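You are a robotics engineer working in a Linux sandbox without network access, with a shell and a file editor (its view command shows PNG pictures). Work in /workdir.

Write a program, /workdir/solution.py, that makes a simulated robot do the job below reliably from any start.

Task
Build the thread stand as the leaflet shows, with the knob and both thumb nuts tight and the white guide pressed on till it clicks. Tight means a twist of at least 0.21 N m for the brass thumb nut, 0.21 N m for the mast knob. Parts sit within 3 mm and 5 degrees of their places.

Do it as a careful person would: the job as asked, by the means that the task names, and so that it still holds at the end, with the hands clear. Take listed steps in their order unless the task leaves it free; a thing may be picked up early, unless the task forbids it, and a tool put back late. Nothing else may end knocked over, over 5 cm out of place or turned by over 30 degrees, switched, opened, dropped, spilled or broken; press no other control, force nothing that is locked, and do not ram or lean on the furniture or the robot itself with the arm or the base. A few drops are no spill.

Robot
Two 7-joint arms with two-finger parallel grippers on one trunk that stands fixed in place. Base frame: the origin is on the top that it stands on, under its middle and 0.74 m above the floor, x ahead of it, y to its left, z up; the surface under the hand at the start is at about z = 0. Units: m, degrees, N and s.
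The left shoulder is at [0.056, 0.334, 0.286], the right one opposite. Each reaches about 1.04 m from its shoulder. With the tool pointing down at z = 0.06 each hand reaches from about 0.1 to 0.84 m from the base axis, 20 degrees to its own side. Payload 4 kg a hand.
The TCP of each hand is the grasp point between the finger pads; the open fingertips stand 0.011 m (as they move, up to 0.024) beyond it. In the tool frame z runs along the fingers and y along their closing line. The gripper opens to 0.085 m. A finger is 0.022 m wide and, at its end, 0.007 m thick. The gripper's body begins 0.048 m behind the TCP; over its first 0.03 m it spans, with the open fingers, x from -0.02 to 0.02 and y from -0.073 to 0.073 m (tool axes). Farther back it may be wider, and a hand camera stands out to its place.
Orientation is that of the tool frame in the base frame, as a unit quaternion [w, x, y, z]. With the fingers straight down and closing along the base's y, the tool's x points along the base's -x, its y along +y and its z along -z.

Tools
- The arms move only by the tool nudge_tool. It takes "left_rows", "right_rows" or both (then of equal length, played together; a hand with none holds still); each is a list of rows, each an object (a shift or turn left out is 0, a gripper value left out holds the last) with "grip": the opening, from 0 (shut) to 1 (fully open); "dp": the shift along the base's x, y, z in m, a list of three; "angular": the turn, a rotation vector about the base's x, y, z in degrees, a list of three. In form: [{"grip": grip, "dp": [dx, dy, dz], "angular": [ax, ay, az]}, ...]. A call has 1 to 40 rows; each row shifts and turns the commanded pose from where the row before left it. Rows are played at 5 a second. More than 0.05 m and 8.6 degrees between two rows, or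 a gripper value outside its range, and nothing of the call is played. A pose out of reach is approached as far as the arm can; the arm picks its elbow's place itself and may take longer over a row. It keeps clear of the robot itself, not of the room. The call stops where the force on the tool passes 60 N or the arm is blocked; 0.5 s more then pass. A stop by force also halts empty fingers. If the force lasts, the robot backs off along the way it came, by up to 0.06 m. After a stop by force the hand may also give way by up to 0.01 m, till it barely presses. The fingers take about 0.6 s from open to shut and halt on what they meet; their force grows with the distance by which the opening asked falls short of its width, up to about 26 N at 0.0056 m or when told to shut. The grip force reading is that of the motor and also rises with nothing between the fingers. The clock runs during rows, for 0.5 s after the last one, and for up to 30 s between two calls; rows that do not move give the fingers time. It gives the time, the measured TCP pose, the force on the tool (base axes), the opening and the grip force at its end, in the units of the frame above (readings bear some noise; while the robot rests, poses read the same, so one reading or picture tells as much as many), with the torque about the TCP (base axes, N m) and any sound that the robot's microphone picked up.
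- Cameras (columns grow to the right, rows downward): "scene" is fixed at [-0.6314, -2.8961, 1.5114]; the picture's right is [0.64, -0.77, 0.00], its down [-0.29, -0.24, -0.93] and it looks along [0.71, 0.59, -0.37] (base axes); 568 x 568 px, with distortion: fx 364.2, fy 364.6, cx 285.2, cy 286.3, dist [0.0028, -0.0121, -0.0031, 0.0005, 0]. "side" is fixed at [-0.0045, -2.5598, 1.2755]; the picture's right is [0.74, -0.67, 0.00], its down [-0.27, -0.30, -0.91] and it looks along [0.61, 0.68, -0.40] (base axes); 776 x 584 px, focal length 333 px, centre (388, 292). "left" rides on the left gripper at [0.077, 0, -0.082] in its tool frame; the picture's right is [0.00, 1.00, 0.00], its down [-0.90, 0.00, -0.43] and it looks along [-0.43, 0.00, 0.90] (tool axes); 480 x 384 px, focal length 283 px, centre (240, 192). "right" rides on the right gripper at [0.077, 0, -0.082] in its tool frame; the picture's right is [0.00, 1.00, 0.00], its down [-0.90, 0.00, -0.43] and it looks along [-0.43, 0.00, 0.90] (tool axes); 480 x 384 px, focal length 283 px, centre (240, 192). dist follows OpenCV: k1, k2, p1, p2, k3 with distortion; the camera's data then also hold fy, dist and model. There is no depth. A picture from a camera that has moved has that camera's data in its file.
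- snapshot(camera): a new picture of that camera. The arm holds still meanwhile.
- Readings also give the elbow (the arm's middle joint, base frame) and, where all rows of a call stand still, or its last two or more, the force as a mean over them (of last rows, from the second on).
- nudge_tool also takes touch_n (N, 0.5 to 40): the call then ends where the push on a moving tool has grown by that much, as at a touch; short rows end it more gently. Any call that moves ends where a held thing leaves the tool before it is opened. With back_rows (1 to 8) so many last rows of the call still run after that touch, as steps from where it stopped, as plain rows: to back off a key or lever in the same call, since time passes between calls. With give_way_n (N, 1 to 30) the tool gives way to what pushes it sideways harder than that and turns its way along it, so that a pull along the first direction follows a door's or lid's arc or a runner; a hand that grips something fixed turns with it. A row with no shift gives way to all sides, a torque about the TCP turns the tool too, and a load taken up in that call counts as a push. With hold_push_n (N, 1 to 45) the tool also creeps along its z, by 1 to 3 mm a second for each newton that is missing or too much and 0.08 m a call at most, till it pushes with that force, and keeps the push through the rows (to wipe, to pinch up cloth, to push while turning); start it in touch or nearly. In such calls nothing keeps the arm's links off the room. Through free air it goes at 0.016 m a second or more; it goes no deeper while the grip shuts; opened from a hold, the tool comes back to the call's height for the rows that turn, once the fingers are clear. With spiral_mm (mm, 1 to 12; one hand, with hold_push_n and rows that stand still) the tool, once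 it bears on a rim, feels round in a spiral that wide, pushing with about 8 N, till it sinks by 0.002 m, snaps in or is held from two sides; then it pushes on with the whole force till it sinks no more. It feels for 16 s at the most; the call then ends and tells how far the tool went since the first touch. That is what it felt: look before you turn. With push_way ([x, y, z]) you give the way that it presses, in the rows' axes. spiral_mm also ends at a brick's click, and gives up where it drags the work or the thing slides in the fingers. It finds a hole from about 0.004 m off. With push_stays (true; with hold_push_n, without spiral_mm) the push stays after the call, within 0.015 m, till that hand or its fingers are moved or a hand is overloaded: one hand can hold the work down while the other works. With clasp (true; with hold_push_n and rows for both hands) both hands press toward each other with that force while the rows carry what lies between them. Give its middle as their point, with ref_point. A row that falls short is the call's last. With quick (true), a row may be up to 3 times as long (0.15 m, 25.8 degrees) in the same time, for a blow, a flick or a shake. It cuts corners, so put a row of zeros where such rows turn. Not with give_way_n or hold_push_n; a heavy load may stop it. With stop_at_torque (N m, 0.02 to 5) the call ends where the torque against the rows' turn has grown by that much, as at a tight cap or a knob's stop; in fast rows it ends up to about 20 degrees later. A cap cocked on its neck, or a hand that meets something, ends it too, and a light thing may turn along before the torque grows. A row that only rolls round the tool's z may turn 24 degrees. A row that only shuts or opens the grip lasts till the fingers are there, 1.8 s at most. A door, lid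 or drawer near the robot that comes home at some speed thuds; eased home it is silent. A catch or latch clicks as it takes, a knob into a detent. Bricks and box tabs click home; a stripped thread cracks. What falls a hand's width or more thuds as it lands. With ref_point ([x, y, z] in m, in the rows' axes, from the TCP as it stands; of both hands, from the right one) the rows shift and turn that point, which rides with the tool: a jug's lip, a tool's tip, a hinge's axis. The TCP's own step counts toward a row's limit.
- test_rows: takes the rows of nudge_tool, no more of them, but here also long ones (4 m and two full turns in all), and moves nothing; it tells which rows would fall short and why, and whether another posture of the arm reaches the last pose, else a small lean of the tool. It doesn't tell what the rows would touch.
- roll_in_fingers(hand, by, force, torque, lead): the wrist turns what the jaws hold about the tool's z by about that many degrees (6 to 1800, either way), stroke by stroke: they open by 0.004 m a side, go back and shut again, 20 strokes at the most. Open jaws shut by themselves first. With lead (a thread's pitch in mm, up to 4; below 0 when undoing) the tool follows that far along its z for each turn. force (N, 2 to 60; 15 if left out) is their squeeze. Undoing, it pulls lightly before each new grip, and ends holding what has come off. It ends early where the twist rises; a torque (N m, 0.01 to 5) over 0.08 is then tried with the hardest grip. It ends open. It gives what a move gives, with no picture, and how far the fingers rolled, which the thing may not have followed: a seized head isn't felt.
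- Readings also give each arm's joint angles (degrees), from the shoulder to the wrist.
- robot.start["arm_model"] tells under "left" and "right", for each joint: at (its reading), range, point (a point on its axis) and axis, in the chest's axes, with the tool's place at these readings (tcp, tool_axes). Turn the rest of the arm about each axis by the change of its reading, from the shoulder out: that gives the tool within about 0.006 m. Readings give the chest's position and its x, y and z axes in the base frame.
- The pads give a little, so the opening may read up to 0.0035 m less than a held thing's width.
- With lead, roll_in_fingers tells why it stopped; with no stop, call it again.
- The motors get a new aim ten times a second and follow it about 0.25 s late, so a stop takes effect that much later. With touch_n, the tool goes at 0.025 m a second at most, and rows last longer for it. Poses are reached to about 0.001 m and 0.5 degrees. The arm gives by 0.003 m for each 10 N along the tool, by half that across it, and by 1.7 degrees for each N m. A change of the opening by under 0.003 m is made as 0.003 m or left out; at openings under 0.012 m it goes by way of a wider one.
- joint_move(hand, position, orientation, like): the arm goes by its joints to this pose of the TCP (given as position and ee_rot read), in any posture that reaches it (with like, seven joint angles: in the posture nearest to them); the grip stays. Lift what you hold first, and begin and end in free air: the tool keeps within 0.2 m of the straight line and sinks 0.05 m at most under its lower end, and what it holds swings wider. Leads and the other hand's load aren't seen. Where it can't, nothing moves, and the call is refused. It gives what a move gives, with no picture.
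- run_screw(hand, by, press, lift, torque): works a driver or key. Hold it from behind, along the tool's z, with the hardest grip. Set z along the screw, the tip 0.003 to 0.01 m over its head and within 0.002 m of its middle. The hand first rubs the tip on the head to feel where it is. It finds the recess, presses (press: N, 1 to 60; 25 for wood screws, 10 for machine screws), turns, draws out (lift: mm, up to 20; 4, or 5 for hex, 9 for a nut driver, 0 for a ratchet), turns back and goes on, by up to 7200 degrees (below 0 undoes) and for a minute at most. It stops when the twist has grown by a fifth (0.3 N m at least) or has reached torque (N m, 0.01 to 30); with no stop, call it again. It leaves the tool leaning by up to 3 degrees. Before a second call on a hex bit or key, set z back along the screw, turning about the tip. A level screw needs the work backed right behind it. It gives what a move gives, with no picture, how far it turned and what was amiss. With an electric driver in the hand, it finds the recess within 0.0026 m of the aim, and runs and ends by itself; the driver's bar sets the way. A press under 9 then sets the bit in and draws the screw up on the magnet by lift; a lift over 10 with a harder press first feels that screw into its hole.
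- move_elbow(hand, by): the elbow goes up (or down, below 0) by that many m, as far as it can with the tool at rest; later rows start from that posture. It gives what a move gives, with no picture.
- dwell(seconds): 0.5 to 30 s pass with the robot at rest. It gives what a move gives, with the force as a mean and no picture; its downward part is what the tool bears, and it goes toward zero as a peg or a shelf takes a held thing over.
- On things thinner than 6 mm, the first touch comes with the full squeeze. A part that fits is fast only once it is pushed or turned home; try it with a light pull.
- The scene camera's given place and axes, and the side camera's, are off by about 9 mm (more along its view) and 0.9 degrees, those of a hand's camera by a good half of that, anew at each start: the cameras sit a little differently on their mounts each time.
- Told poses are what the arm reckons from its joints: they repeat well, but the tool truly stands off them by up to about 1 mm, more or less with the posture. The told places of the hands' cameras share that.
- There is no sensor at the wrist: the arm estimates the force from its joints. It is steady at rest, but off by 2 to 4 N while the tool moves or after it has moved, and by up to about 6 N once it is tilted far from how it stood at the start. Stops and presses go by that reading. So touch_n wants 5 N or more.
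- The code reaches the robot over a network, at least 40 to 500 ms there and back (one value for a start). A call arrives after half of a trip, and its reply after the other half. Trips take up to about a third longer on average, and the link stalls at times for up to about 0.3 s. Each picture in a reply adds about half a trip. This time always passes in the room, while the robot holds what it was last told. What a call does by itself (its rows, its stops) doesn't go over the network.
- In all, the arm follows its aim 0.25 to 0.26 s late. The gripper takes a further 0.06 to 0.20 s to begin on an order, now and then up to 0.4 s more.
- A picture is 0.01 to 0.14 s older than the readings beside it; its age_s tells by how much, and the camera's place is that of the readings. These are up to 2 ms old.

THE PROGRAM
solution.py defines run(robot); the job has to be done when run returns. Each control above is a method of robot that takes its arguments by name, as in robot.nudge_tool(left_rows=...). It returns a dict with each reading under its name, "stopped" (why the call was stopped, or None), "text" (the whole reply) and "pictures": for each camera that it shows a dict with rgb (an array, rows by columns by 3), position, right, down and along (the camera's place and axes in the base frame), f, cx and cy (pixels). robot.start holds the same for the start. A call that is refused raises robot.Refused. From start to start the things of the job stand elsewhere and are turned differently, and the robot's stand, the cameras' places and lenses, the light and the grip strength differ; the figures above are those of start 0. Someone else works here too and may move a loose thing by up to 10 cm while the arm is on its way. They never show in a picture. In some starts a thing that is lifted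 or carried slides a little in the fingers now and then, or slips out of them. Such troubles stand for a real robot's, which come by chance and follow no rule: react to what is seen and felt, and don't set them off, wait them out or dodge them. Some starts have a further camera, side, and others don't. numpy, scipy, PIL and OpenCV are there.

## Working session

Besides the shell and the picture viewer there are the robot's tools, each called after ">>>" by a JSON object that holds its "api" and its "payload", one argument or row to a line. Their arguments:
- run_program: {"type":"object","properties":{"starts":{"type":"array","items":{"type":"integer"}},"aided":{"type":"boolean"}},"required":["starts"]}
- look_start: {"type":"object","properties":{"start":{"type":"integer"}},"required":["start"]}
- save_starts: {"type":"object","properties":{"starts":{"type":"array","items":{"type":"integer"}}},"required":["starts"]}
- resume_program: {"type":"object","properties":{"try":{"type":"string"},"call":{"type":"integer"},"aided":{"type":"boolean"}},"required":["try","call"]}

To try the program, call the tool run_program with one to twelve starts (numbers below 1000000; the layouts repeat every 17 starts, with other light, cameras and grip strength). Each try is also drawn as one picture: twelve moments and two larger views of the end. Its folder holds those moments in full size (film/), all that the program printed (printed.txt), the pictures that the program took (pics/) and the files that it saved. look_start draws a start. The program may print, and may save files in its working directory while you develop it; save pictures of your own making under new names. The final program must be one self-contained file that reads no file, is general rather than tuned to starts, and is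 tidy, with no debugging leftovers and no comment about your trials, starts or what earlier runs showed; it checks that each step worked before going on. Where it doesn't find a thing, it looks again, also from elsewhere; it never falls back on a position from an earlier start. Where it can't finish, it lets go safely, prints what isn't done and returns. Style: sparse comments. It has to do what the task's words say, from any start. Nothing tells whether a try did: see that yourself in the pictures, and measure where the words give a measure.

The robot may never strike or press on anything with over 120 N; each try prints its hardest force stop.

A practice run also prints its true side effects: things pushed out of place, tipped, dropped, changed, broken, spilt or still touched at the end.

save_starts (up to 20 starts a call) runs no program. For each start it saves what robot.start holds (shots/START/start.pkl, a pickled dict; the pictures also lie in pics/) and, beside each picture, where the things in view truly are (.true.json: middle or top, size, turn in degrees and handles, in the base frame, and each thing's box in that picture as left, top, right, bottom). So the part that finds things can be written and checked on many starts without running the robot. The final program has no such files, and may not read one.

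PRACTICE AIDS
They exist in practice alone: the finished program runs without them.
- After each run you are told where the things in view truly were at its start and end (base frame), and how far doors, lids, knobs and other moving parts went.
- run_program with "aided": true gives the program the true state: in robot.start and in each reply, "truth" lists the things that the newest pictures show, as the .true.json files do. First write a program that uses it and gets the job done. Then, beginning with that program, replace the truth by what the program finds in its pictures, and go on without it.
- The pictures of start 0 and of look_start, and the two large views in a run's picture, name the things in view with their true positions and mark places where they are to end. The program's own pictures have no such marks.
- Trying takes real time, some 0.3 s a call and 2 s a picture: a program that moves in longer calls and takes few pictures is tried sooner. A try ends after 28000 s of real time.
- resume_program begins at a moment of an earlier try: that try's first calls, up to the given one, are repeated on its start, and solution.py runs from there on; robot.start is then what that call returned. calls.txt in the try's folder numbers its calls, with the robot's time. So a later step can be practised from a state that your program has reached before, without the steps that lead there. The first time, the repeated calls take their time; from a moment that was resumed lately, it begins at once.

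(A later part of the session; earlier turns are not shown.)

View /workdir/m0.png

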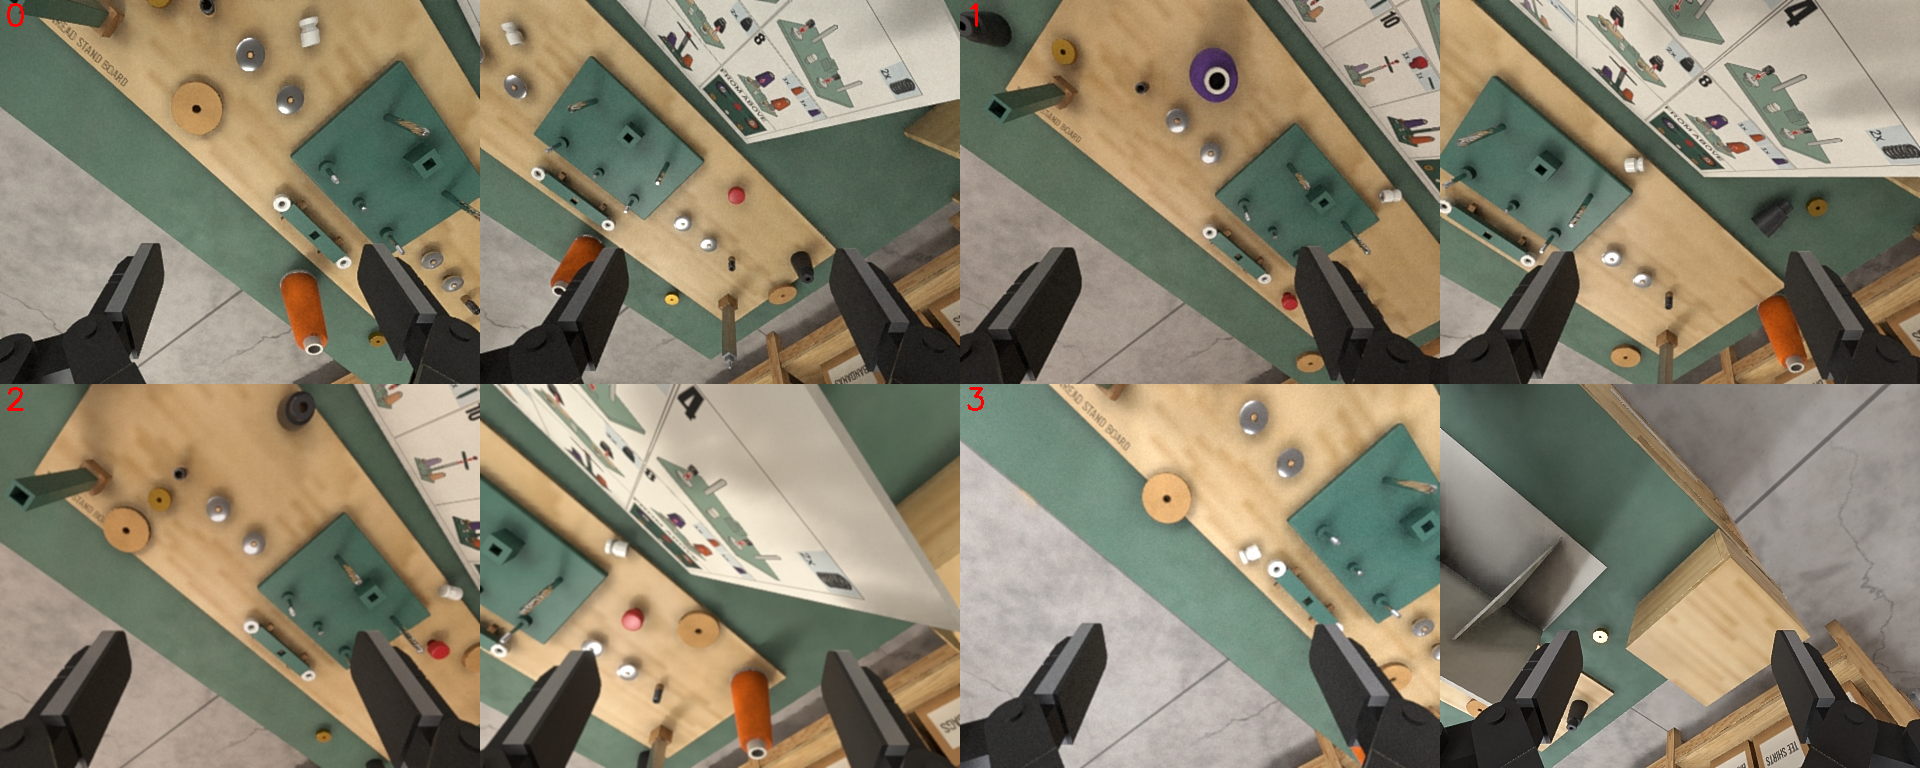

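View /workdir/m1.png

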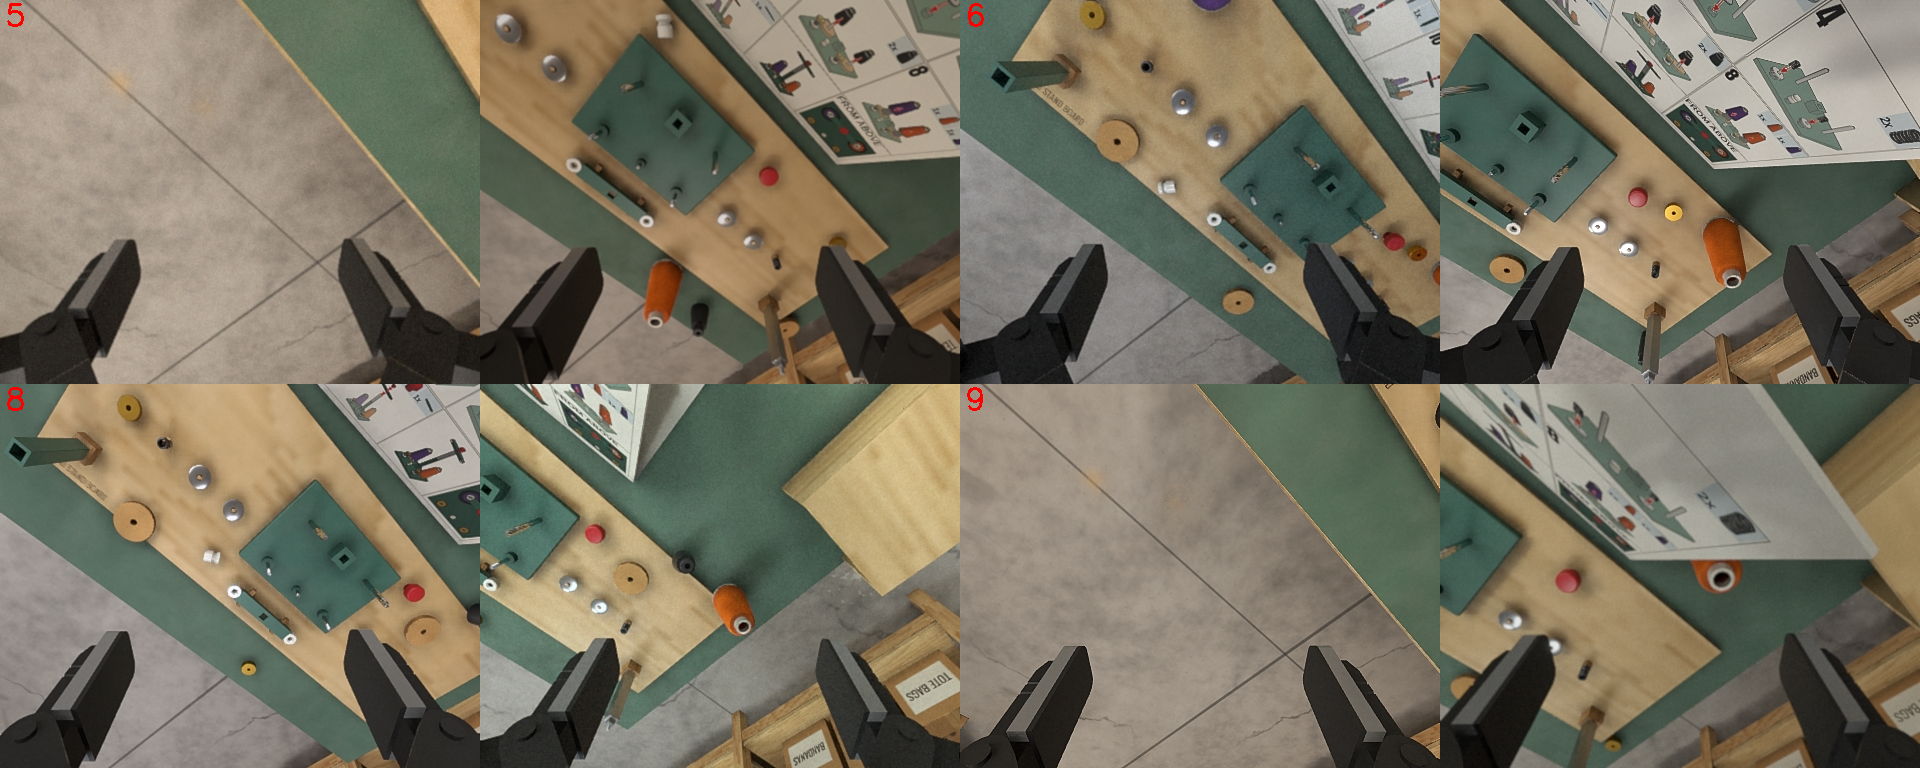

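View /workdir/m2.png

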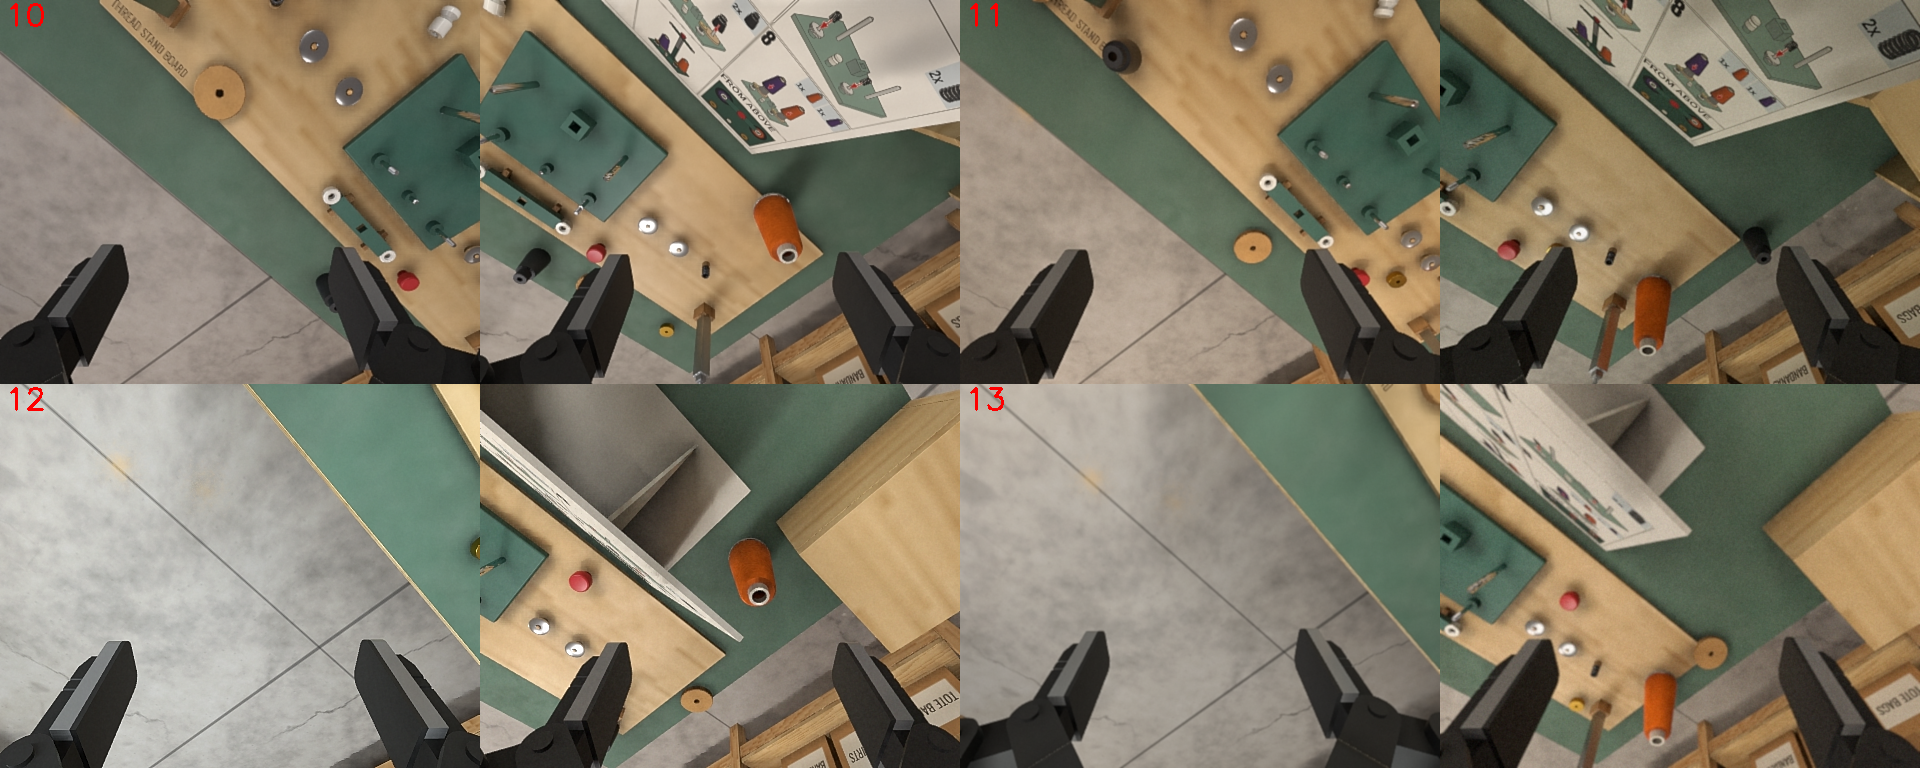

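```bash
cd /workdir; cat > tt.py <<'E'
import json,glob,numpy as np
S=[0,1,2,3,5,6,8,9,10,11,12,13,15,16]
from collections import defaultdict
D=defaultdict(list)
for s in S:
    t=json.load(open(f'shots/{s}/pics/000_left.true.json'))['things']
    for o in t: D[o['name']].append((s,o['centre'],o['yaw'],o['tilt'],o['size'],[k for k in o if k not in('name','centre','size','yaw','tilt','foot_top_z','box')]))
for n,v in D.items():
    print(n,v[0][4],v[0][5])
    print('  '+' | '.join(f"{s}:{c[0]:.3f},{c[1]:.3f},{c[2]:.3f} y{y:.0f} t{t}" for s,c,y,t,_,_ in v))
E
python3 tt.py
```

```text
cone holder [0.037, 0.035, 0.054] []
  0:0.194,-0.181,0.027 y-156 t0 | 0:0.725,0.427,0.036 y-26 t0 | 1:0.273,-0.265,0.027 y-106 t0 | 1:0.568,0.452,0.015 y-114 t97 | 2:0.276,0.035,0.036 y1 t0 | 2:0.914,0.259,0.027 y12 t0 | 3:0.131,-0.158,0.027 y-18 t0 | 3:0.706,0.381,0.036 y-84 t0 | 5:0.117,-0.227,0.027 y-125 t0 | 5:0.790,0.163,0.027 y10 t0 | 6:0.158,-0.186,0.031 y143 t17 | 6:0.877,0.241,0.031 y169 t17 | 8:0.564,0.376,0.032 y-60 t20 | 9:0.392,-0.081,0.036 y-164 t0 | 9:0.691,0.257,0.036 y129 t0 | 10:0.272,-0.067,0.036 y-135 t0 | 10:0.679,-0.017,0.027 y79 t0 | 11:0.363,-0.215,0.036 y122 t0 | 11:0.672,0.483,0.027 y68 t0 | 12:0.117,-0.178,0.019 y-56 t87 | 12:0.810,0.276,0.036 y178 t0 | 13:0.173,-0.009,0.036 y-155 t0 | 15:0.262,-0.078,0.036 y48 t0 | 15:0.607,0.332,0.036 y-115 t0 | 16:0.152,-0.173,0.015 y129 t97 | 16:0.572,0.397,0.036 y-52 t0
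cork pad [0.058, 0.058, 0.01] []
  0:0.433,-0.107,0.014 y45 t0 | 0:0.809,0.401,0.013 y61 t17 | 1:0.893,0.211,0.005 y-53 t0 | 2:0.407,-0.166,0.014 y-41 t0 | 2:0.614,0.363,0.014 y-142 t0 | 3:0.426,-0.179,0.014 y-89 t0 | 3:0.709,0.168,0.014 y45 t0 | 5:0.833,0.332,0.010 y164 t10 | 6:0.395,-0.175,0.014 y-167 t0 | 6:0.702,0.008,0.005 y-82 t0 | 8:0.404,-0.183,0.014 y111 t0 | 8:0.599,0.282,0.014 y42 t0 | 9:0.201,-0.189,0.005 y-159 t0 | 9:0.745,0.146,0.005 y-13 t0 | 10:0.390,-0.182,0.014 y18 t0 | 10:0.742,0.064,0.005 y66 t0 | 11:0.282,-0.296,0.012 y-137 t14 | 11:0.630,-0.049,0.005 y58 t0 | 12:0.741,0.443,0.005 y0 t0 | 13:0.358,-0.095,0.014 y-167 t0 | 13:0.666,0.529,0.013 y49 t17 | 15:0.390,-0.162,0.014 y-116 t0 | 15:0.557,-0.132,0.005 y-110 t0 | 16:0.423,-0.110,0.014 y109 t0 | 16:0.540,-0.079,0.005 y-30 t0
tension disc [0.03, 0.029, 0.004] []
  0:0.422,-0.005,0.021 y45 t0 | 0:0.378,-0.049,0.021 y45 t0 | 0:0.641,0.214,0.021 y45 t0 | 0:0.685,0.258,0.021 y45 t0 | 1:0.422,-0.005,0.021 y45 t0 | 1:0.378,-0.049,0.021 y45 t0 | 1:0.641,0.214,0.021 y45 t0 | 1:0.685,0.258,0.021 y45 t0 | 2:0.422,-0.005,0.021 y45 t0 | 2:0.378,-0.049,0.021 y45 t0 | 2:0.641,0.214,0.021 y45 t0 | 2:0.685,0.258,0.021 y45 t0 | 3:0.387,-0.040,0.021 y45 t0 | 3:0.343,-0.084,0.021 y45 t0 | 3:0.606,0.179,0.021 y45 t0 | 3:0.650,0.223,0.021 y45 t0 | 5:0.351,-0.005,0.021 y45 t0 | 5:0.308,-0.049,0.021 y45 t0 | 5:0.571,0.214,0.021 y45 t0 | 5:0.614,0.258,0.021 y45 t0 | 6:0.387,-0.040,0.021 y45 t0 | 6:0.343,-0.084,0.021 y45 t0 | 6:0.606,0.179,0.021 y45 t0 | 6:0.650,0.223,0.021 y45 t0 | 8:0.387,-0.040,0.021 y45 t0 | 8:0.343,-0.084,0.021 y45 t0 | 8:0.606,0.179,0.021 y45 t0 | 8:0.650,0.223,0.021 y45 t0 | 9:0.387,0.030,0.021 y45 t0 | 9:0.343,-0.013,0.021 y45 t0 | 9:0.606,0.250,0.021 y45 t0 | 9:0.650,0.293,0.021 y45 t0 | 10:0.387,-0.040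,0.021 y45 t0 | 10:0.343,-0.084,0.021 y45 t0 | 10:0.606,0.179,0.021 y45 t0 | 10:0.650,0.223,0.021 y45 t0 | 11:0.387,-0.040,0.021 y45 t0 | 11:0.343,-0.084,0.021 y45 t0 | 11:0.606,0.179,0.021 y45 t0 | 11:0.650,0.223,0.021 y45 t0 | 12:0.571,0.214,0.021 y45 t0 | 12:0.614,0.258,0.021 y45 t0 | 13:0.606,0.250,0.021 y45 t0 | 13:0.650,0.293,0.021 y45 t0 | 15:0.387,-0.040,0.021 y45 t0 | 15:0.343,-0.084,0.021 y45 t0 | 15:0.606,0.179,0.021 y45 t0 | 15:0.650,0.223,0.021 y45 t0 | 16:0.387,0.030,0.021 y45 t0 | 16:0.343,-0.013,0.021 y45 t0 | 16:0.606,0.250,0.021 y45 t0 | 16:0.650,0.293,0.021 y45 t0
purple yarn cone [0.058, 0.058, 0.112] []
  0:0.228,-0.095,0.065 y-38 t0 | 1:0.323,-0.004,0.065 y-130 t0 | 2:0.211,-0.182,0.060 y168 t11 | 3:0.250,-0.005,0.065 y73 t0 | 5:0.102,-0.099,0.065 y87 t0 | 6:0.215,-0.049,0.065 y113 t0 | 8:0.129,-0.209,0.056 y-39 t0 | 9:0.150,-0.034,0.065 y-133 t0 | 10:0.172,-0.084,0.065 y-98 t0 | 11:0.154,-0.200,0.060 y56 t10 | 12:0.246,0.000,0.065 y1 t0 | 13:0.054,-0.120,0.023 y-61 t95 | 15:0.106,-0.191,0.056 y-85 t0 | 16:0.214,-0.278,0.024 y128 t96
tension spring [0.014, 0.014, 0.018] []
  0:0.337,-0.090,0.028 y45 t0 | 0:0.726,0.299,0.028 y45 t0 | 1:0.337,-0.090,0.028 y45 t0 | 1:0.726,0.299,0.028 y45 t0 | 2:0.337,-0.090,0.028 y45 t0 | 2:0.726,0.299,0.028 y45 t0 | 5:0.655,0.299,0.028 y45 t0 | 6:0.302,-0.125,0.028 y45 t0 | 6:0.691,0.264,0.028 y45 t0 | 8:0.302,-0.125,0.028 y45 t0 | 8:0.691,0.264,0.028 y45 t0 | 9:0.691,0.334,0.028 y45 t0 | 10:0.302,-0.125,0.028 y45 t0 | 10:0.691,0.264,0.028 y45 t0 | 11:0.691,0.264,0.028 y45 t0 | 13:0.691,0.334,0.028 y45 t0 | 15:0.691,0.264,0.028 y45 t0 | 16:0.691,0.334,0.028 y45 t0
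green mast [0.018, 0.018, 0.13] []
  0:0.343,-0.194,0.075 y45 t0 | 1:0.343,-0.194,0.075 y45 t0 | 2:0.343,-0.194,0.075 y45 t0 | 3:0.308,-0.230,0.075 y45 t0 | 5:0.272,-0.194,0.075 y45 t0 | 6:0.308,-0.230,0.075 y45 t0 | 8:0.308,-0.230,0.075 y45 t0 | 9:0.308,-0.159,0.075 y45 t0 | 10:0.308,-0.230,0.075 y45 t0 | 11:0.308,-0.230,0.075 y45 t0 | 12:0.272,-0.194,0.075 y45 t0 | 13:0.308,-0.159,0.075 y45 t0 | 15:0.308,-0.230,0.075 y45 t0 | 16:0.308,-0.159,0.075 y45 t0
orange yarn cone [0.058, 0.058, 0.112] []
  0:0.706,0.033,0.056 y-78 t0 | 1:0.761,0.482,0.056 y-106 t0 | 2:0.715,0.438,0.065 y-43 t0 | 3:0.845,0.152,0.056 y-70 t0 | 5:0.693,0.106,0.056 y-59 t0 | 6:0.626,0.369,0.065 y-174 t0 | 8:0.634,0.456,0.061 y-70 t13 | 9:0.504,0.506,0.056 y52 t0 | 10:0.588,0.367,0.065 y27 t0 | 11:0.766,0.325,0.065 y-76 t0 | 12:0.468,0.525,0.056 y-173 t0 | 13:0.737,0.443,0.065 y-179 t0 | 15:0.809,0.103,0.056 y-38 t0 | 16:0.699,0.408,0.065 y-42 t0
silver mast [0.018, 0.018, 0.138] []
  0:0.831,0.293,0.079 y45 t0 | 1:0.831,0.293,0.079 y45 t0 | 2:0.831,0.293,0.079 y45 t0 | 3:0.795,0.258,0.079 y45 t0 | 5:0.760,0.293,0.079 y45 t0 | 6:0.795,0.258,0.079 y45 t0 | 8:0.795,0.258,0.079 y45 t0 | 9:0.795,0.329,0.079 y45 t0 | 10:0.795,0.258,0.079 y45 t0 | 11:0.795,0.258,0.079 y45 t0 | 12:0.760,0.293,0.079 y45 t0 | 13:0.795,0.329,0.079 y45 t0 | 15:0.795,0.258,0.079 y45 t0 | 16:0.795,0.329,0.079 y45 t0
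guide arm [0.154, 0.022, 0.01] []
  0:0.595,0.041,0.022 y45 t0 | 1:0.595,0.041,0.022 y45 t0 | 2:0.595,0.041,0.022 y45 t0 | 3:0.560,0.006,0.022 y45 t0 | 5:0.525,0.041,0.022 y45 t0 | 6:0.560,0.006,0.022 y45 t0 | 8:0.560,0.006,0.022 y45 t0 | 9:0.560,0.076,0.022 y45 t0 | 10:0.560,0.006,0.022 y45 t0 | 11:0.560,0.006,0.022 y45 t0 | 12:0.525,0.041,0.022 y45 t0 | 13:0.560,0.076,0.022 y45 t0 | 15:0.560,0.006,0.022 y45 t0 | 16:0.560,0.076,0.022 y45 t0
china guide [0.018, 0.018, 0.024] []
  0:0.358,0.010,0.018 y122 t90 | 1:0.491,0.259,0.018 y97 t90 | 2:0.495,0.271,0.018 y160 t88 | 3:0.496,-0.076,0.018 y-64 t90 | 5:0.305,0.137,0.018 y158 t90 | 6:0.463,-0.111,0.018 y-177 t88 | 8:0.458,-0.074,0.018 y171 t88 | 9:0.353,0.183,0.018 y74 t90 | 10:0.320,0.044,0.018 y150 t90 | 11:0.314,0.064,0.018 y-93 t90 | 15:0.333,0.039,0.018 y39 t90 | 16:0.429,0.269,0.018 y-141 t90
mast knob [0.028, 0.028, 0.024] []
  1:0.697,0.136,0.021 y-137 t0 | 5:0.496,0.274,0.021 y-134 t0 | 8:0.518,0.241,0.021 y85 t0 | 9:0.547,0.337,0.021 y-75 t0 | 11:0.676,0.117,0.021 y20 t0 | 12:0.494,0.294,0.021 y-33 t0 | 13:0.555,0.315,0.021 y45 t0 | 15:0.676,0.124,0.021 y87 t0 | 16:0.531,0.301,0.021 y-103 t0
brass thumb nut [0.028, 0.028, 0.014] []
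  3:0.516,0.451,0.007 y-118 t0 | 5:0.624,0.400,0.016 y-96 t0 | 12:0.538,-0.054,0.007 y100 t0 | 13:0.781,0.286,0.016 y-111 t0
thread stand base [0.21, 0.15, 0.089] []
  3:0.474,0.092,0.054 y45 t0 | 13:0.474,0.163,0.054 y45 t0
thread stand leaflet [0.42, 0.193, 0.265] []
  12:0.294,0.307,0.133 y44 t0 | 13:0.266,0.295,0.133 y44 t0
```

```bash
cd /workdir; cat > lib0.py <<'E'
import numpy as np, cv2, pickle
from scipy.spatial.transform import Rotation as Rot
def q2R(q): return Rot.from_quat([q[1],q[2],q[3],q[0]]).as_matrix()
def R2q(R):
    x,y,z,w=Rot.from_matrix(R).as_quat(); return [float(w),float(x),float(y),float(z)]
CAM_P=np.array([0.077,0,-0.082]); 
_a=np.array([-0.43,0,0.9]);_a/=np.linalg.norm(_a)
CAM_R=np.column_stack([[0,1,0],np.cross(_a,[0,1,0]),_a])
def cam_pose(eye,target,up=(0,0,1)):
    eye=np.array(eye,float); a=np.array(target,float)-eye; a/=np.linalg.norm(a)
    r=np.cross(a,up); r/=np.linalg.norm(r); d=np.cross(a,r)
    R=np.column_stack([r,d,a])@CAM_R.T
    return eye-R@CAM_P,R
def down(yaw):
    return Rot.from_euler('z',yaw,degrees=True).as_matrix()@np.diag([-1.,1,-1])
class B:
    def __init__(s,robot): s.r=robot; s.st=robot.start; s.n=0; s.log=[]
    def pose(s,h): return np.array(s.st[h+'_position']),q2R(s.st[h+'_ee_rot'])
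    def call(s,name,**k):
        r=getattr(s.r,name)(**k)
        if 'left_position' in r: s.st=r
        if r.get('stopped'): print('STOP',name,r['stopped'])
        return r
    def move(s,h,p,R=None,grip=None,step=0.04,ang=8,**k):
        p0,R0=s.pose(h)
        if R is None: R=R0
        d=np.array(p)-p0; w=Rot.from_matrix(R@R0.T).as_rotvec(degrees=True)
        n=int(max(1,np.ceil(np.linalg.norm(d)/step),np.ceil(np.linalg.norm(w)/ang)))
        row={'dp':(d/n).tolist(),'angular':(w/n).tolist()}
        if grip is not None: row['grip']=grip
        while n>0:
            r=s.call('nudge_tool',**{h+'_rows':[row]*min(n,40)},**k); n-=40
        return r
    def jm(s,h,p,R,**k):
        try: return s.call('joint_move',hand=h,position=list(map(float,p)),orientation=R2q(R),**k)
        except s.r.Refused as e: print('REFUSED',e)
    def snap(s,h,tag=None):
        r=s.r.snapshot(camera=h); p=r['pictures'][h]
        s.n+=1; tag=tag or str(s.n)
        pickle.dump(dict(p,tcp=s.pose(h),truth=r.get('truth')),open(f'p_{tag}.pkl','wb'))
        return p
E
cat lib0.py > solution.py; cat >> solution.py <<'E'
def run(robot):
    b=B(robot)
    print(robot.start.get('truth'))
    c=np.array([0.33,0.31,0.14]); n=np.array([0.7071,-0.7071,0]); u=np.array([0.7071,0.7071,0])
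    r=b.move('left',[0.6,0.55,0.42])
    print(r['text']); print(r.keys(), r['pictures'].keys())
    for up in ((0,0,-1),):
      for du,dz,dist in ((0,0,0.33),(-0.1,0.05,0.22),(0.1,0.05,0.22),(0.1,-0.06,0.22),(-0.1,-0.06,0.22)):
        t=c+du*u+[0,0,dz]
        e=t+dist*(n*np.cos(.75)+np.array([0,0,np.sin(.75)]))
        p,R=cam_pose(e,t,up)
        print(p,R[:,2])
        r=b.jm('right',p,R)
        if r: print(r['text'])
        b.snap('right')
E
```

```text
(no output)
```

>>> {"api": "run_program", "payload": {
  "starts": [0],
  "aided": true
}}

```text
start 0: the program ran to its end; ended at 20 s after 11 calls; force stops 0; side effects: none; picture: runs/002_start0/film.png
truly, at the start (base frame, m): cone holder middle [0.194, -0.181, 0.027], turned -156.0 degrees; cork pad middle [0.433, -0.107, 0.014], turned 45.0 degrees; tension disc middle [0.422, -0.005, 0.021], turned 45.0 degrees; tension disc middle [0.378, -0.049, 0.021], turned 45.0 degrees; purple yarn cone middle [0.228, -0.095, 0.065], turned -38.0 degrees; tension spring middle [0.337, -0.09, 0.028], turned 45.0 degrees; cork pad middle [0.809, 0.401, 0.013], turned 61.0 degrees; tension disc middle [0.641, 0.214, 0.021], turned 45.0 degrees; cone holder middle [0.725, 0.427, 0.036], turned -26.0 degrees; tension disc middle [0.685, 0.258, 0.021], turned 45.0 degrees; tension spring middle [0.726, 0.299, 0.028], turned 45.0 degrees; green mast middle [0.343, -0.194, 0.075], turned 45.0 degrees; orange yarn cone middle [0.706, 0.033, 0.056], turned -78.0 degrees; silver mast middle [0.831, 0.293, 0.079], turned 45.0 degrees; guide arm middle [0.595, 0.041, 0.022], turned 45.0 degrees; china guide middle [0.358, 0.01, 0.018], turned 122.0 degrees
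truly, at the end (base frame, m): cone holder middle [0.194, -0.181, 0.027], turned -156.0 degrees; cork pad middle [0.433, -0.107, 0.014], turned 45.0 degrees; tension disc middle [0.422, -0.005, 0.021], turned 45.0 degrees; tension disc middle [0.378, -0.049, 0.021], turned 45.0 degrees; purple yarn cone middle [0.228, -0.095, 0.065], turned -38.0 degrees; cork pad middle [0.809, 0.401, 0.013], turned 61.0 degrees; tension disc middle [0.641, 0.214, 0.021], turned 45.0 degrees; cone holder middle [0.725, 0.427, 0.036], turned -26.0 degrees; tension disc middle [0.685, 0.258, 0.021], turned 45.0 degrees; tension spring middle [0.726, 0.299, 0.028], turned 45.0 degrees; green mast middle [0.343, -0.194, 0.075], turned 45.0 degrees; orange yarn cone middle [0.706, 0.033, 0.056], turned -78.0 degrees; silver mast middle [0.831, 0.293, 0.079], turned 45.0 degrees; guide arm middle [0.595, 0.041, 0.022], turned 45.0 degrees; china guide middle [0.358, 0.01, 0.018], turned 122.0 degrees; mast knob middle [0.585, 0.304, 0.021], turned -117.0 degrees
: [0.005, -0.001, 1.0, 0.001]
left_force: [1.1, -0.5, -0.3]
left_wrist_torque: [0.24, 0.39, 0.01]
left_gripper_width: 0.0851
left_finger_force: 0.0
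left_joint angles: [-38.2, 49.1, -83.3, 37.4, 58.2, 117.2, 175.2]
left_elbow: [0.3002, 0.5331, 0.566]
right_position: [0.4285, 0.2109, 0.3172]
right_ee_rot: [-0.071, 0.909, -0.373, -0.171]
right_force: [2.2, 0.2, 0.2]
right_wrist_torque: [0.0, 0.31, -0.12]
right_gripper_width: 0.0851
right_finger_force: 0.0
right_joint angles: [43.1, 53.5, -12.8, 24.6, -11.1, 100.2, -97.5]
right_elbow: [0.3102, -0.1032, 0.5372]
chest position: [-0.0001, -0.0001, 0.2859]
chest axes: [[1.0, 0.0, 0.0], [0.0, 1.0, 0.0], [0.0, 0.0, 1.0]]
[0.30120924 0.19737076 0.29186994] [-0.25904592  0.25904592 -0.9304786 ]
t: 17.2
left_position: [0.5775, 0.5065, 0.4081]
left_ee_rot: [0.005, -0.001, 1.0, 0.0]
left_force: [1.1, -0.5, -0.4]
left_wrist_torque: [0.24, 0.38, 0.01]
left_gripper_width: 0.0851
left_finger_force: 0.1
left_joint angles: [-38.2, 49.1, -83.3, 37.4, 58.2, 117.2, 175.2]
left_elbow: [0.3002, 0.5331, 0.566]
right_position: [0.3008, 0.1967, 0.2927]
right_ee_rot: [-0.073, 0.908, -0.375, -0.172]
right_force: [2.3, 1.2, -0.2]
right_wrist_torque: [-0.21, 0.45, 0.07]
right_gripper_width: 0.0851
right_finger_force: 0.1
right_joint angles: [50.7, 35.0, -6.7, 64.6, -17.7, 76.9, -97.5]
right_elbow: [0.2159, -0.1469, 0.631]
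chest position: [-0.0001, -0.0001, 0.2859]
chest axes: [[1.0, 0.0, 0.0], [0.0, 1.0, 0.0], [0.0, 0.0, 1.0]]
[0.44262924 0.33879076 0.29186994] [-0.25904592  0.25904592 -0.9304786 ]
REFUSED it found no way there; nothing moved
[0.44262924 0.33879076 0.18186994] [-0.25904592  0.25904592 -0.9304786 ]
REFUSED it found no way there; nothing moved
[0.30120924 0.19737076 0.18186994] [-0.25904592  0.25904592 -0.9304786 ]
t: 19.6
left_position: [0.5775, 0.5066, 0.4081]
left_ee_rot: [0.005, -0.001, 1.0, 0.0]
left_force: [1.0, -0.5, -0.4]
left_wrist_torque: [0.24, 0.38, 0.01]
left_gripper_width: 0.0851
left_finger_force: 0.0
left_joint angles: [-38.2, 49.1, -83.3, 37.4, 58.2, 117.2, 175.2]
left_elbow: [0.3002, 0.5331, 0.566]
right_position: [0.3009, 0.1978, 0.1813]
right_ee_rot: [-0.071, 0.908, -0.374, -0.172]
right_force: [0.7, 0.4, 1.0]
right_wrist_torque: [0.06, 0.26, 0.08]
right_gripper_width: 0.0851
right_finger_force: 0.1
right_joint angles: [55.2, 39.8, 1.9, 76.6, -25.4, 62.7, -87.0]
right_elbow: [0.218, -0.112, 0.6089]
chest position: [-0.0001, -0.0001, 0.2859]
chest axes: [[1.0, 0.0, 0.0], [0.0, 1.0, 0.0], [0.0, 0.0, 1.0]]
```

```bash
cd /workdir; ls -R runs | head -50; cat runs/002_start0/calls.txt; head -c 5000 runs/002_start0/printed.txt
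```

```text
runs:
002_start0

runs/002_start0:
calls.txt
film
film.png
p_1.pkl
p_2.pkl
p_3.pkl
p_4.pkl
p_5.pkl
pics
printed.txt
solution.py

runs/002_start0/film:
00_0s.png
01_0s.png
02_15s.png
03_15s.png
04_15s.png
05_15s.png
06_20s.png
07_20s.png
08_20s.png
09_20s.png
10_20s.png
11_20s.png

runs/002_start0/pics:
000_left.json
000_left.png
000_right.json
000_right.png
000_scene.json
000_scene.png
000_side.json
000_side.png
004_right.json
004_right.png
006_right.json
006_right.png
008_right.json
008_right.png
010_right.json
010_right.png
013_right.json
013_right.png
1 2.0 s nudge_tool
2 14.6 s joint_move
3 14.7 s snapshot
4 17.2 s joint_move
5 17.3 s snapshot
6 17.6 s snapshot
7 17.8 s snapshot
8 19.6 s joint_move
9 19.7 s snapshot
[{'name': 'cone holder', 'centre': [0.194, -0.181, 0.027], 'size': [0.037, 0.035, 0.054], 'yaw': -156.0, 'tilt': 0, 'foot_top_z': [0.0, 0.054]}, {'name': 'cork pad', 'centre': [0.433, -0.107, 0.014], 'size': [0.058, 0.058, 0.01], 'yaw': 45.0, 'tilt': 0, 'foot_top_z': [0.009, 0.019]}, {'name': 'tension disc', 'centre': [0.422, -0.005, 0.021], 'size': [0.03, 0.029, 0.004], 'yaw': 45.0, 'tilt': 0, 'foot_top_z': [0.019, 0.024]}, {'name': 'tension disc', 'centre': [0.378, -0.049, 0.021], 'size': [0.03, 0.029, 0.004], 'yaw': 45.0, 'tilt': 0, 'foot_top_z': [0.019, 0.024]}, {'name': 'purple yarn cone', 'centre': [0.228, -0.095, 0.065], 'size': [0.058, 0.058, 0.112], 'yaw': -38.0, 'tilt': 0, 'foot_top_z': [0.009, 0.121]}, {'name': 'tension spring', 'centre': [0.337, -0.09, 0.028], 'size': [0.014, 0.014, 0.018], 'yaw': 45.0, 'tilt': 0, 'foot_top_z': [0.019, 0.037]}, {'name': 'cork pad', 'centre': [0.809, 0.401, 0.013], 'size': [0.058, 0.058, 0.01], 'yaw': 61.0, 'tilt': 17, 'foot_top_z': [-0.002, 0.028]}, {'name': 'tension disc', 'centre': [0.641, 0.214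, 0.021], 'size': [0.03, 0.029, 0.004], 'yaw': 45.0, 'tilt': 0, 'foot_top_z': [0.019, 0.024]}, {'name': 'cone holder', 'centre': [0.725, 0.427, 0.036], 'size': [0.037, 0.035, 0.054], 'yaw': -26.0, 'tilt': 0, 'foot_top_z': [0.009, 0.063]}, {'name': 'tension disc', 'centre': [0.685, 0.258, 0.021], 'size': [0.03, 0.029, 0.004], 'yaw': 45.0, 'tilt': 0, 'foot_top_z': [0.019, 0.024]}, {'name': 'tension spring', 'centre': [0.726, 0.299, 0.028], 'size': [0.014, 0.014, 0.018], 'yaw': 45.0, 'tilt': 0, 'foot_top_z': [0.019, 0.037]}, {'name': 'green mast', 'centre': [0.343, -0.194, 0.075], 'size': [0.018, 0.018, 0.13], 'yaw': 45.0, 'tilt': 0, 'foot_top_z': [0.01, 0.14]}, {'name': 'orange yarn cone', 'centre': [0.706, 0.033, 0.056], 'size': [0.058, 0.058, 0.112], 'yaw': -78.0, 'tilt': 0, 'foot_top_z': [0.0, 0.112]}, {'name': 'silver mast', 'centre': [0.831, 0.293, 0.079], 'size': [0.018, 0.018, 0.138], 'yaw': 45.0, 'tilt': 0, 'foot_top_z': [0.01, 0.148]}, {'name': 'guide arm', 'centre': [0.595, 0.041, 0.022], 'size': [0.154, 0.022, 0.01], 'yaw': 45.0, 'tilt': 0, 'foot_top_z': [0.017, 0.027]}, {'name': 'china guide', 'centre': [0.358, 0.01, 0.018], 'size': [0.018, 0.018, 0.024], 'yaw': 122.0, 'tilt': 90, 'foot_top_z': [0.009, 0.027]}]
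t: 2.0
left_position: [0.5775, 0.507, 0.4076]
left_ee_rot: [0.004, 0.0, 1.0, -0.001]
left_force: [1.3, -0.2, -0.8]
left_wrist_torque: [0.08, 0.36, -0.09]
left_gripper_width: 0.0851
left_finger_force: 0.0
left_joint angles: [-38.1, 49.3, -83.3, 37.0, 58.3, 117.4, 175.5]
left_elbow: [0.3009, 0.533, 0.5651]
left hand out of reach, approached as far as the arm can: row 7 (row 7: joint 6, 7 at its end (1 is at the shoulder); short by 0.011 m and 0.0 degrees)
right_position: [0.4571, -0.049, 0.2557]
right_ee_rot: [0.0, 0.0, 1.0, 0.0]
right_force: [0.0, 0.1, 0.2]
right_wrist_torque: [-0.02, 0.0, -0.03]
right_gripper_width: 0.0851
right_finger_force: 0.0
right_joint angles: [22.4, 28.1, -20.4, 81.0, 9.9, 72.7, 136.5]
right_elbow: [0.244, -0.2611, 0.658]
left joints allow a turn about the tool's z of: [0.0, -360.0]
chest position: [-0.0001, -0.0001, 0.2859]
chest axes: [[1.0, 0.0, 0.0], [0.0, 1.0, 0.0], [0.0, 0.0, 1.0]]
dict_keys(['stopped', 'text', 't', 'left_position', 'left_ee_rot', 'left_force', 'left_wrist_torque', 'left_gripper_width', 'left_finger_force', 'left_joint angles', 'left_elbow', 'left hand out of reach, approached as far as the arm can', 'right_position', 'right_ee_rot', 'right_force', 'right_wrist_torque', 'right_gripper_width', 'right_finger_force', 'right_joint angles', 'right_elbow', "left joints allow a turn about the tool's z of", 'chest position', 'chest axes', 'truth', 'pictures']) dict_keys([])
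[0.42883074 0.21116926 0.31685021] [-0.25904592  0.25904592 -0.9304786 ]
t: 14.6
left_position: [0.5775, 0.5066, 0.4081]
left_ee_rot: [0.005, -0.001, 1.0, 0.001]
left_force: [1.1, -0.5, -0.3]
left_wrist_torque: [0.24, 0.39, 0.01]
left_gripper_width: 0.0851
left_finger_force: 0.0
left_joint angles: [-38.2, 49.1, -83.3, 37.4, 58.2, 117.2, 175.2]
left_elbow: [0.3002, 0.5331, 0.566]
right_position: [0.4285, 0.2109, 0.3172]
right_ee_rot: [-0.071, 0.909, -0.373, -0.171]
right_force: [2.2, 0.2, 0.2]
right_wrist_torque: [0.0, 0.31, -0.12]
right_gripper_width: 0.0851
right_finger_force: 0.0
right_joint angles: [43.1, 53.5, -12.8, 24.6, -11.1, 100.2, -97.5]
right_elbow: [0.3102, -0.1032, 0.5372]
chest position: [-0.0001, -0.0001, 0.2859]
chest axes: [[1.0, 0.0, 0.0], [0.0, 1.0, 0.0], [0.0, 0.0, 1.0]]
[0.30120924 0.19737076 0.29186994] [-0.25904592  0.25904592 -0.9304786 ]
t: 17.2
left_position: [0.5775, 0.5065, 0.4081]
left_ee_rot: [0.005, -0.001, 1.0, 0.0]
left_force: [1.1, -0.5, -0.4]
left_wrist_torque: [0.24, 0.38, 0.01]
left_gripper_width: 0.0851
left_finger_force: 0.1
left_joint angles: [-38.2, 49.1, -83.3, 37.4, 58.2, 117.2, 175.2]
left_elbow: [0.3002, 0.5331, 0.566]
right_position: [0.3008, 0.1967, 0.2927]
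right_ee_rot: [-0.073, 0.908, -0.375, -0.1
```

View /workdir/runs/002_start0/film.png

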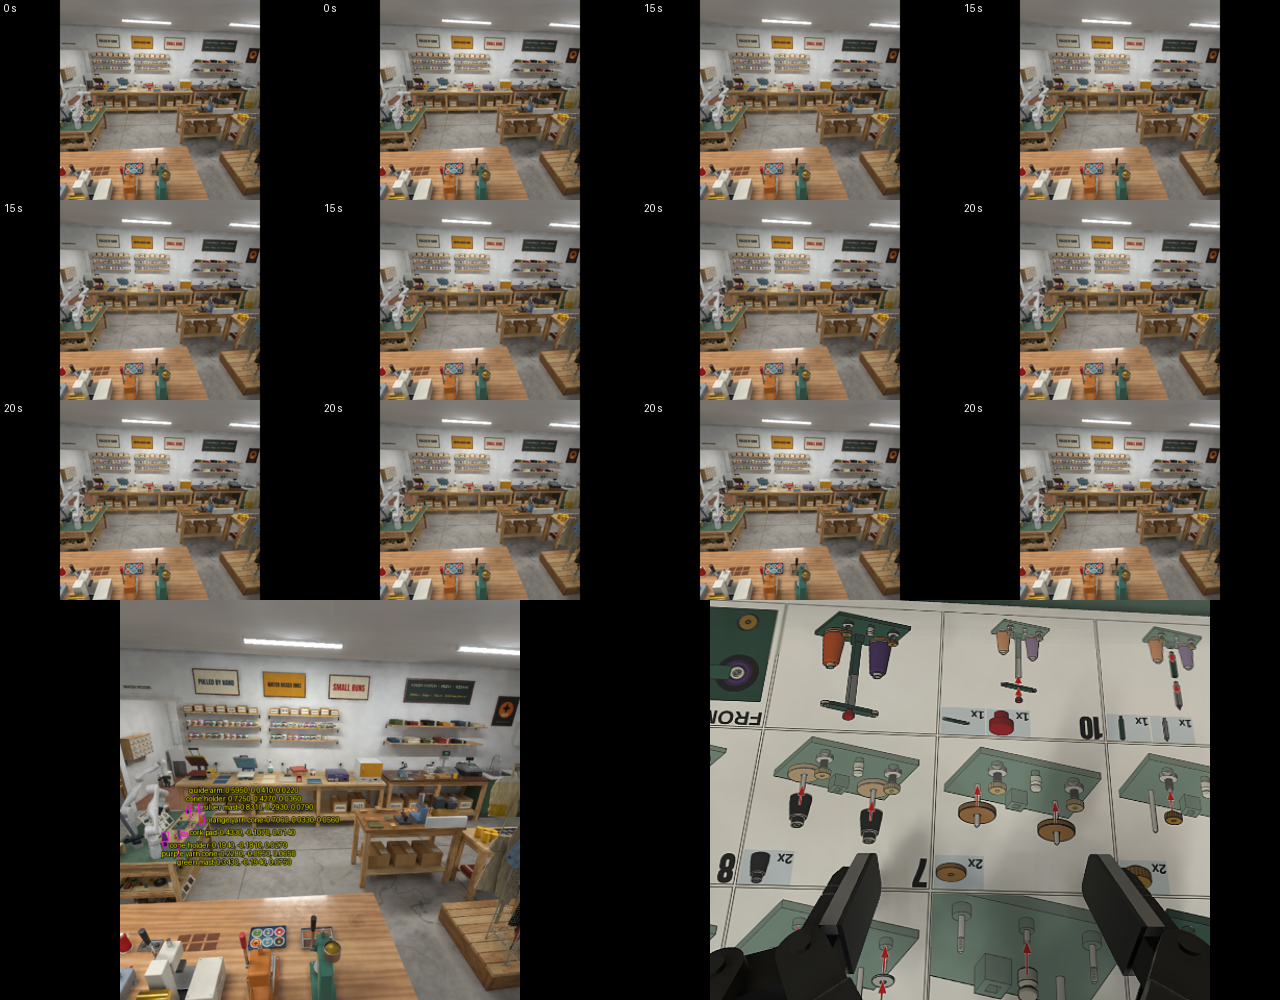

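```bash
cd /workdir; python3 -c "
import cv2,numpy as np
ims=[cv2.resize(cv2.imread(f'runs/002_start0/pics/{n}_right.png')[::-1,::-1],None,fx=2,fy=2,interpolation=cv2.INTER_CUBIC) for n in ('004','006','013')]
cv2.imwrite('v.png',np.vstack([np.hstack(ims[:2]),np.hstack([ims[2],ims[2]*0])]))"
```

```text
(no output)
```

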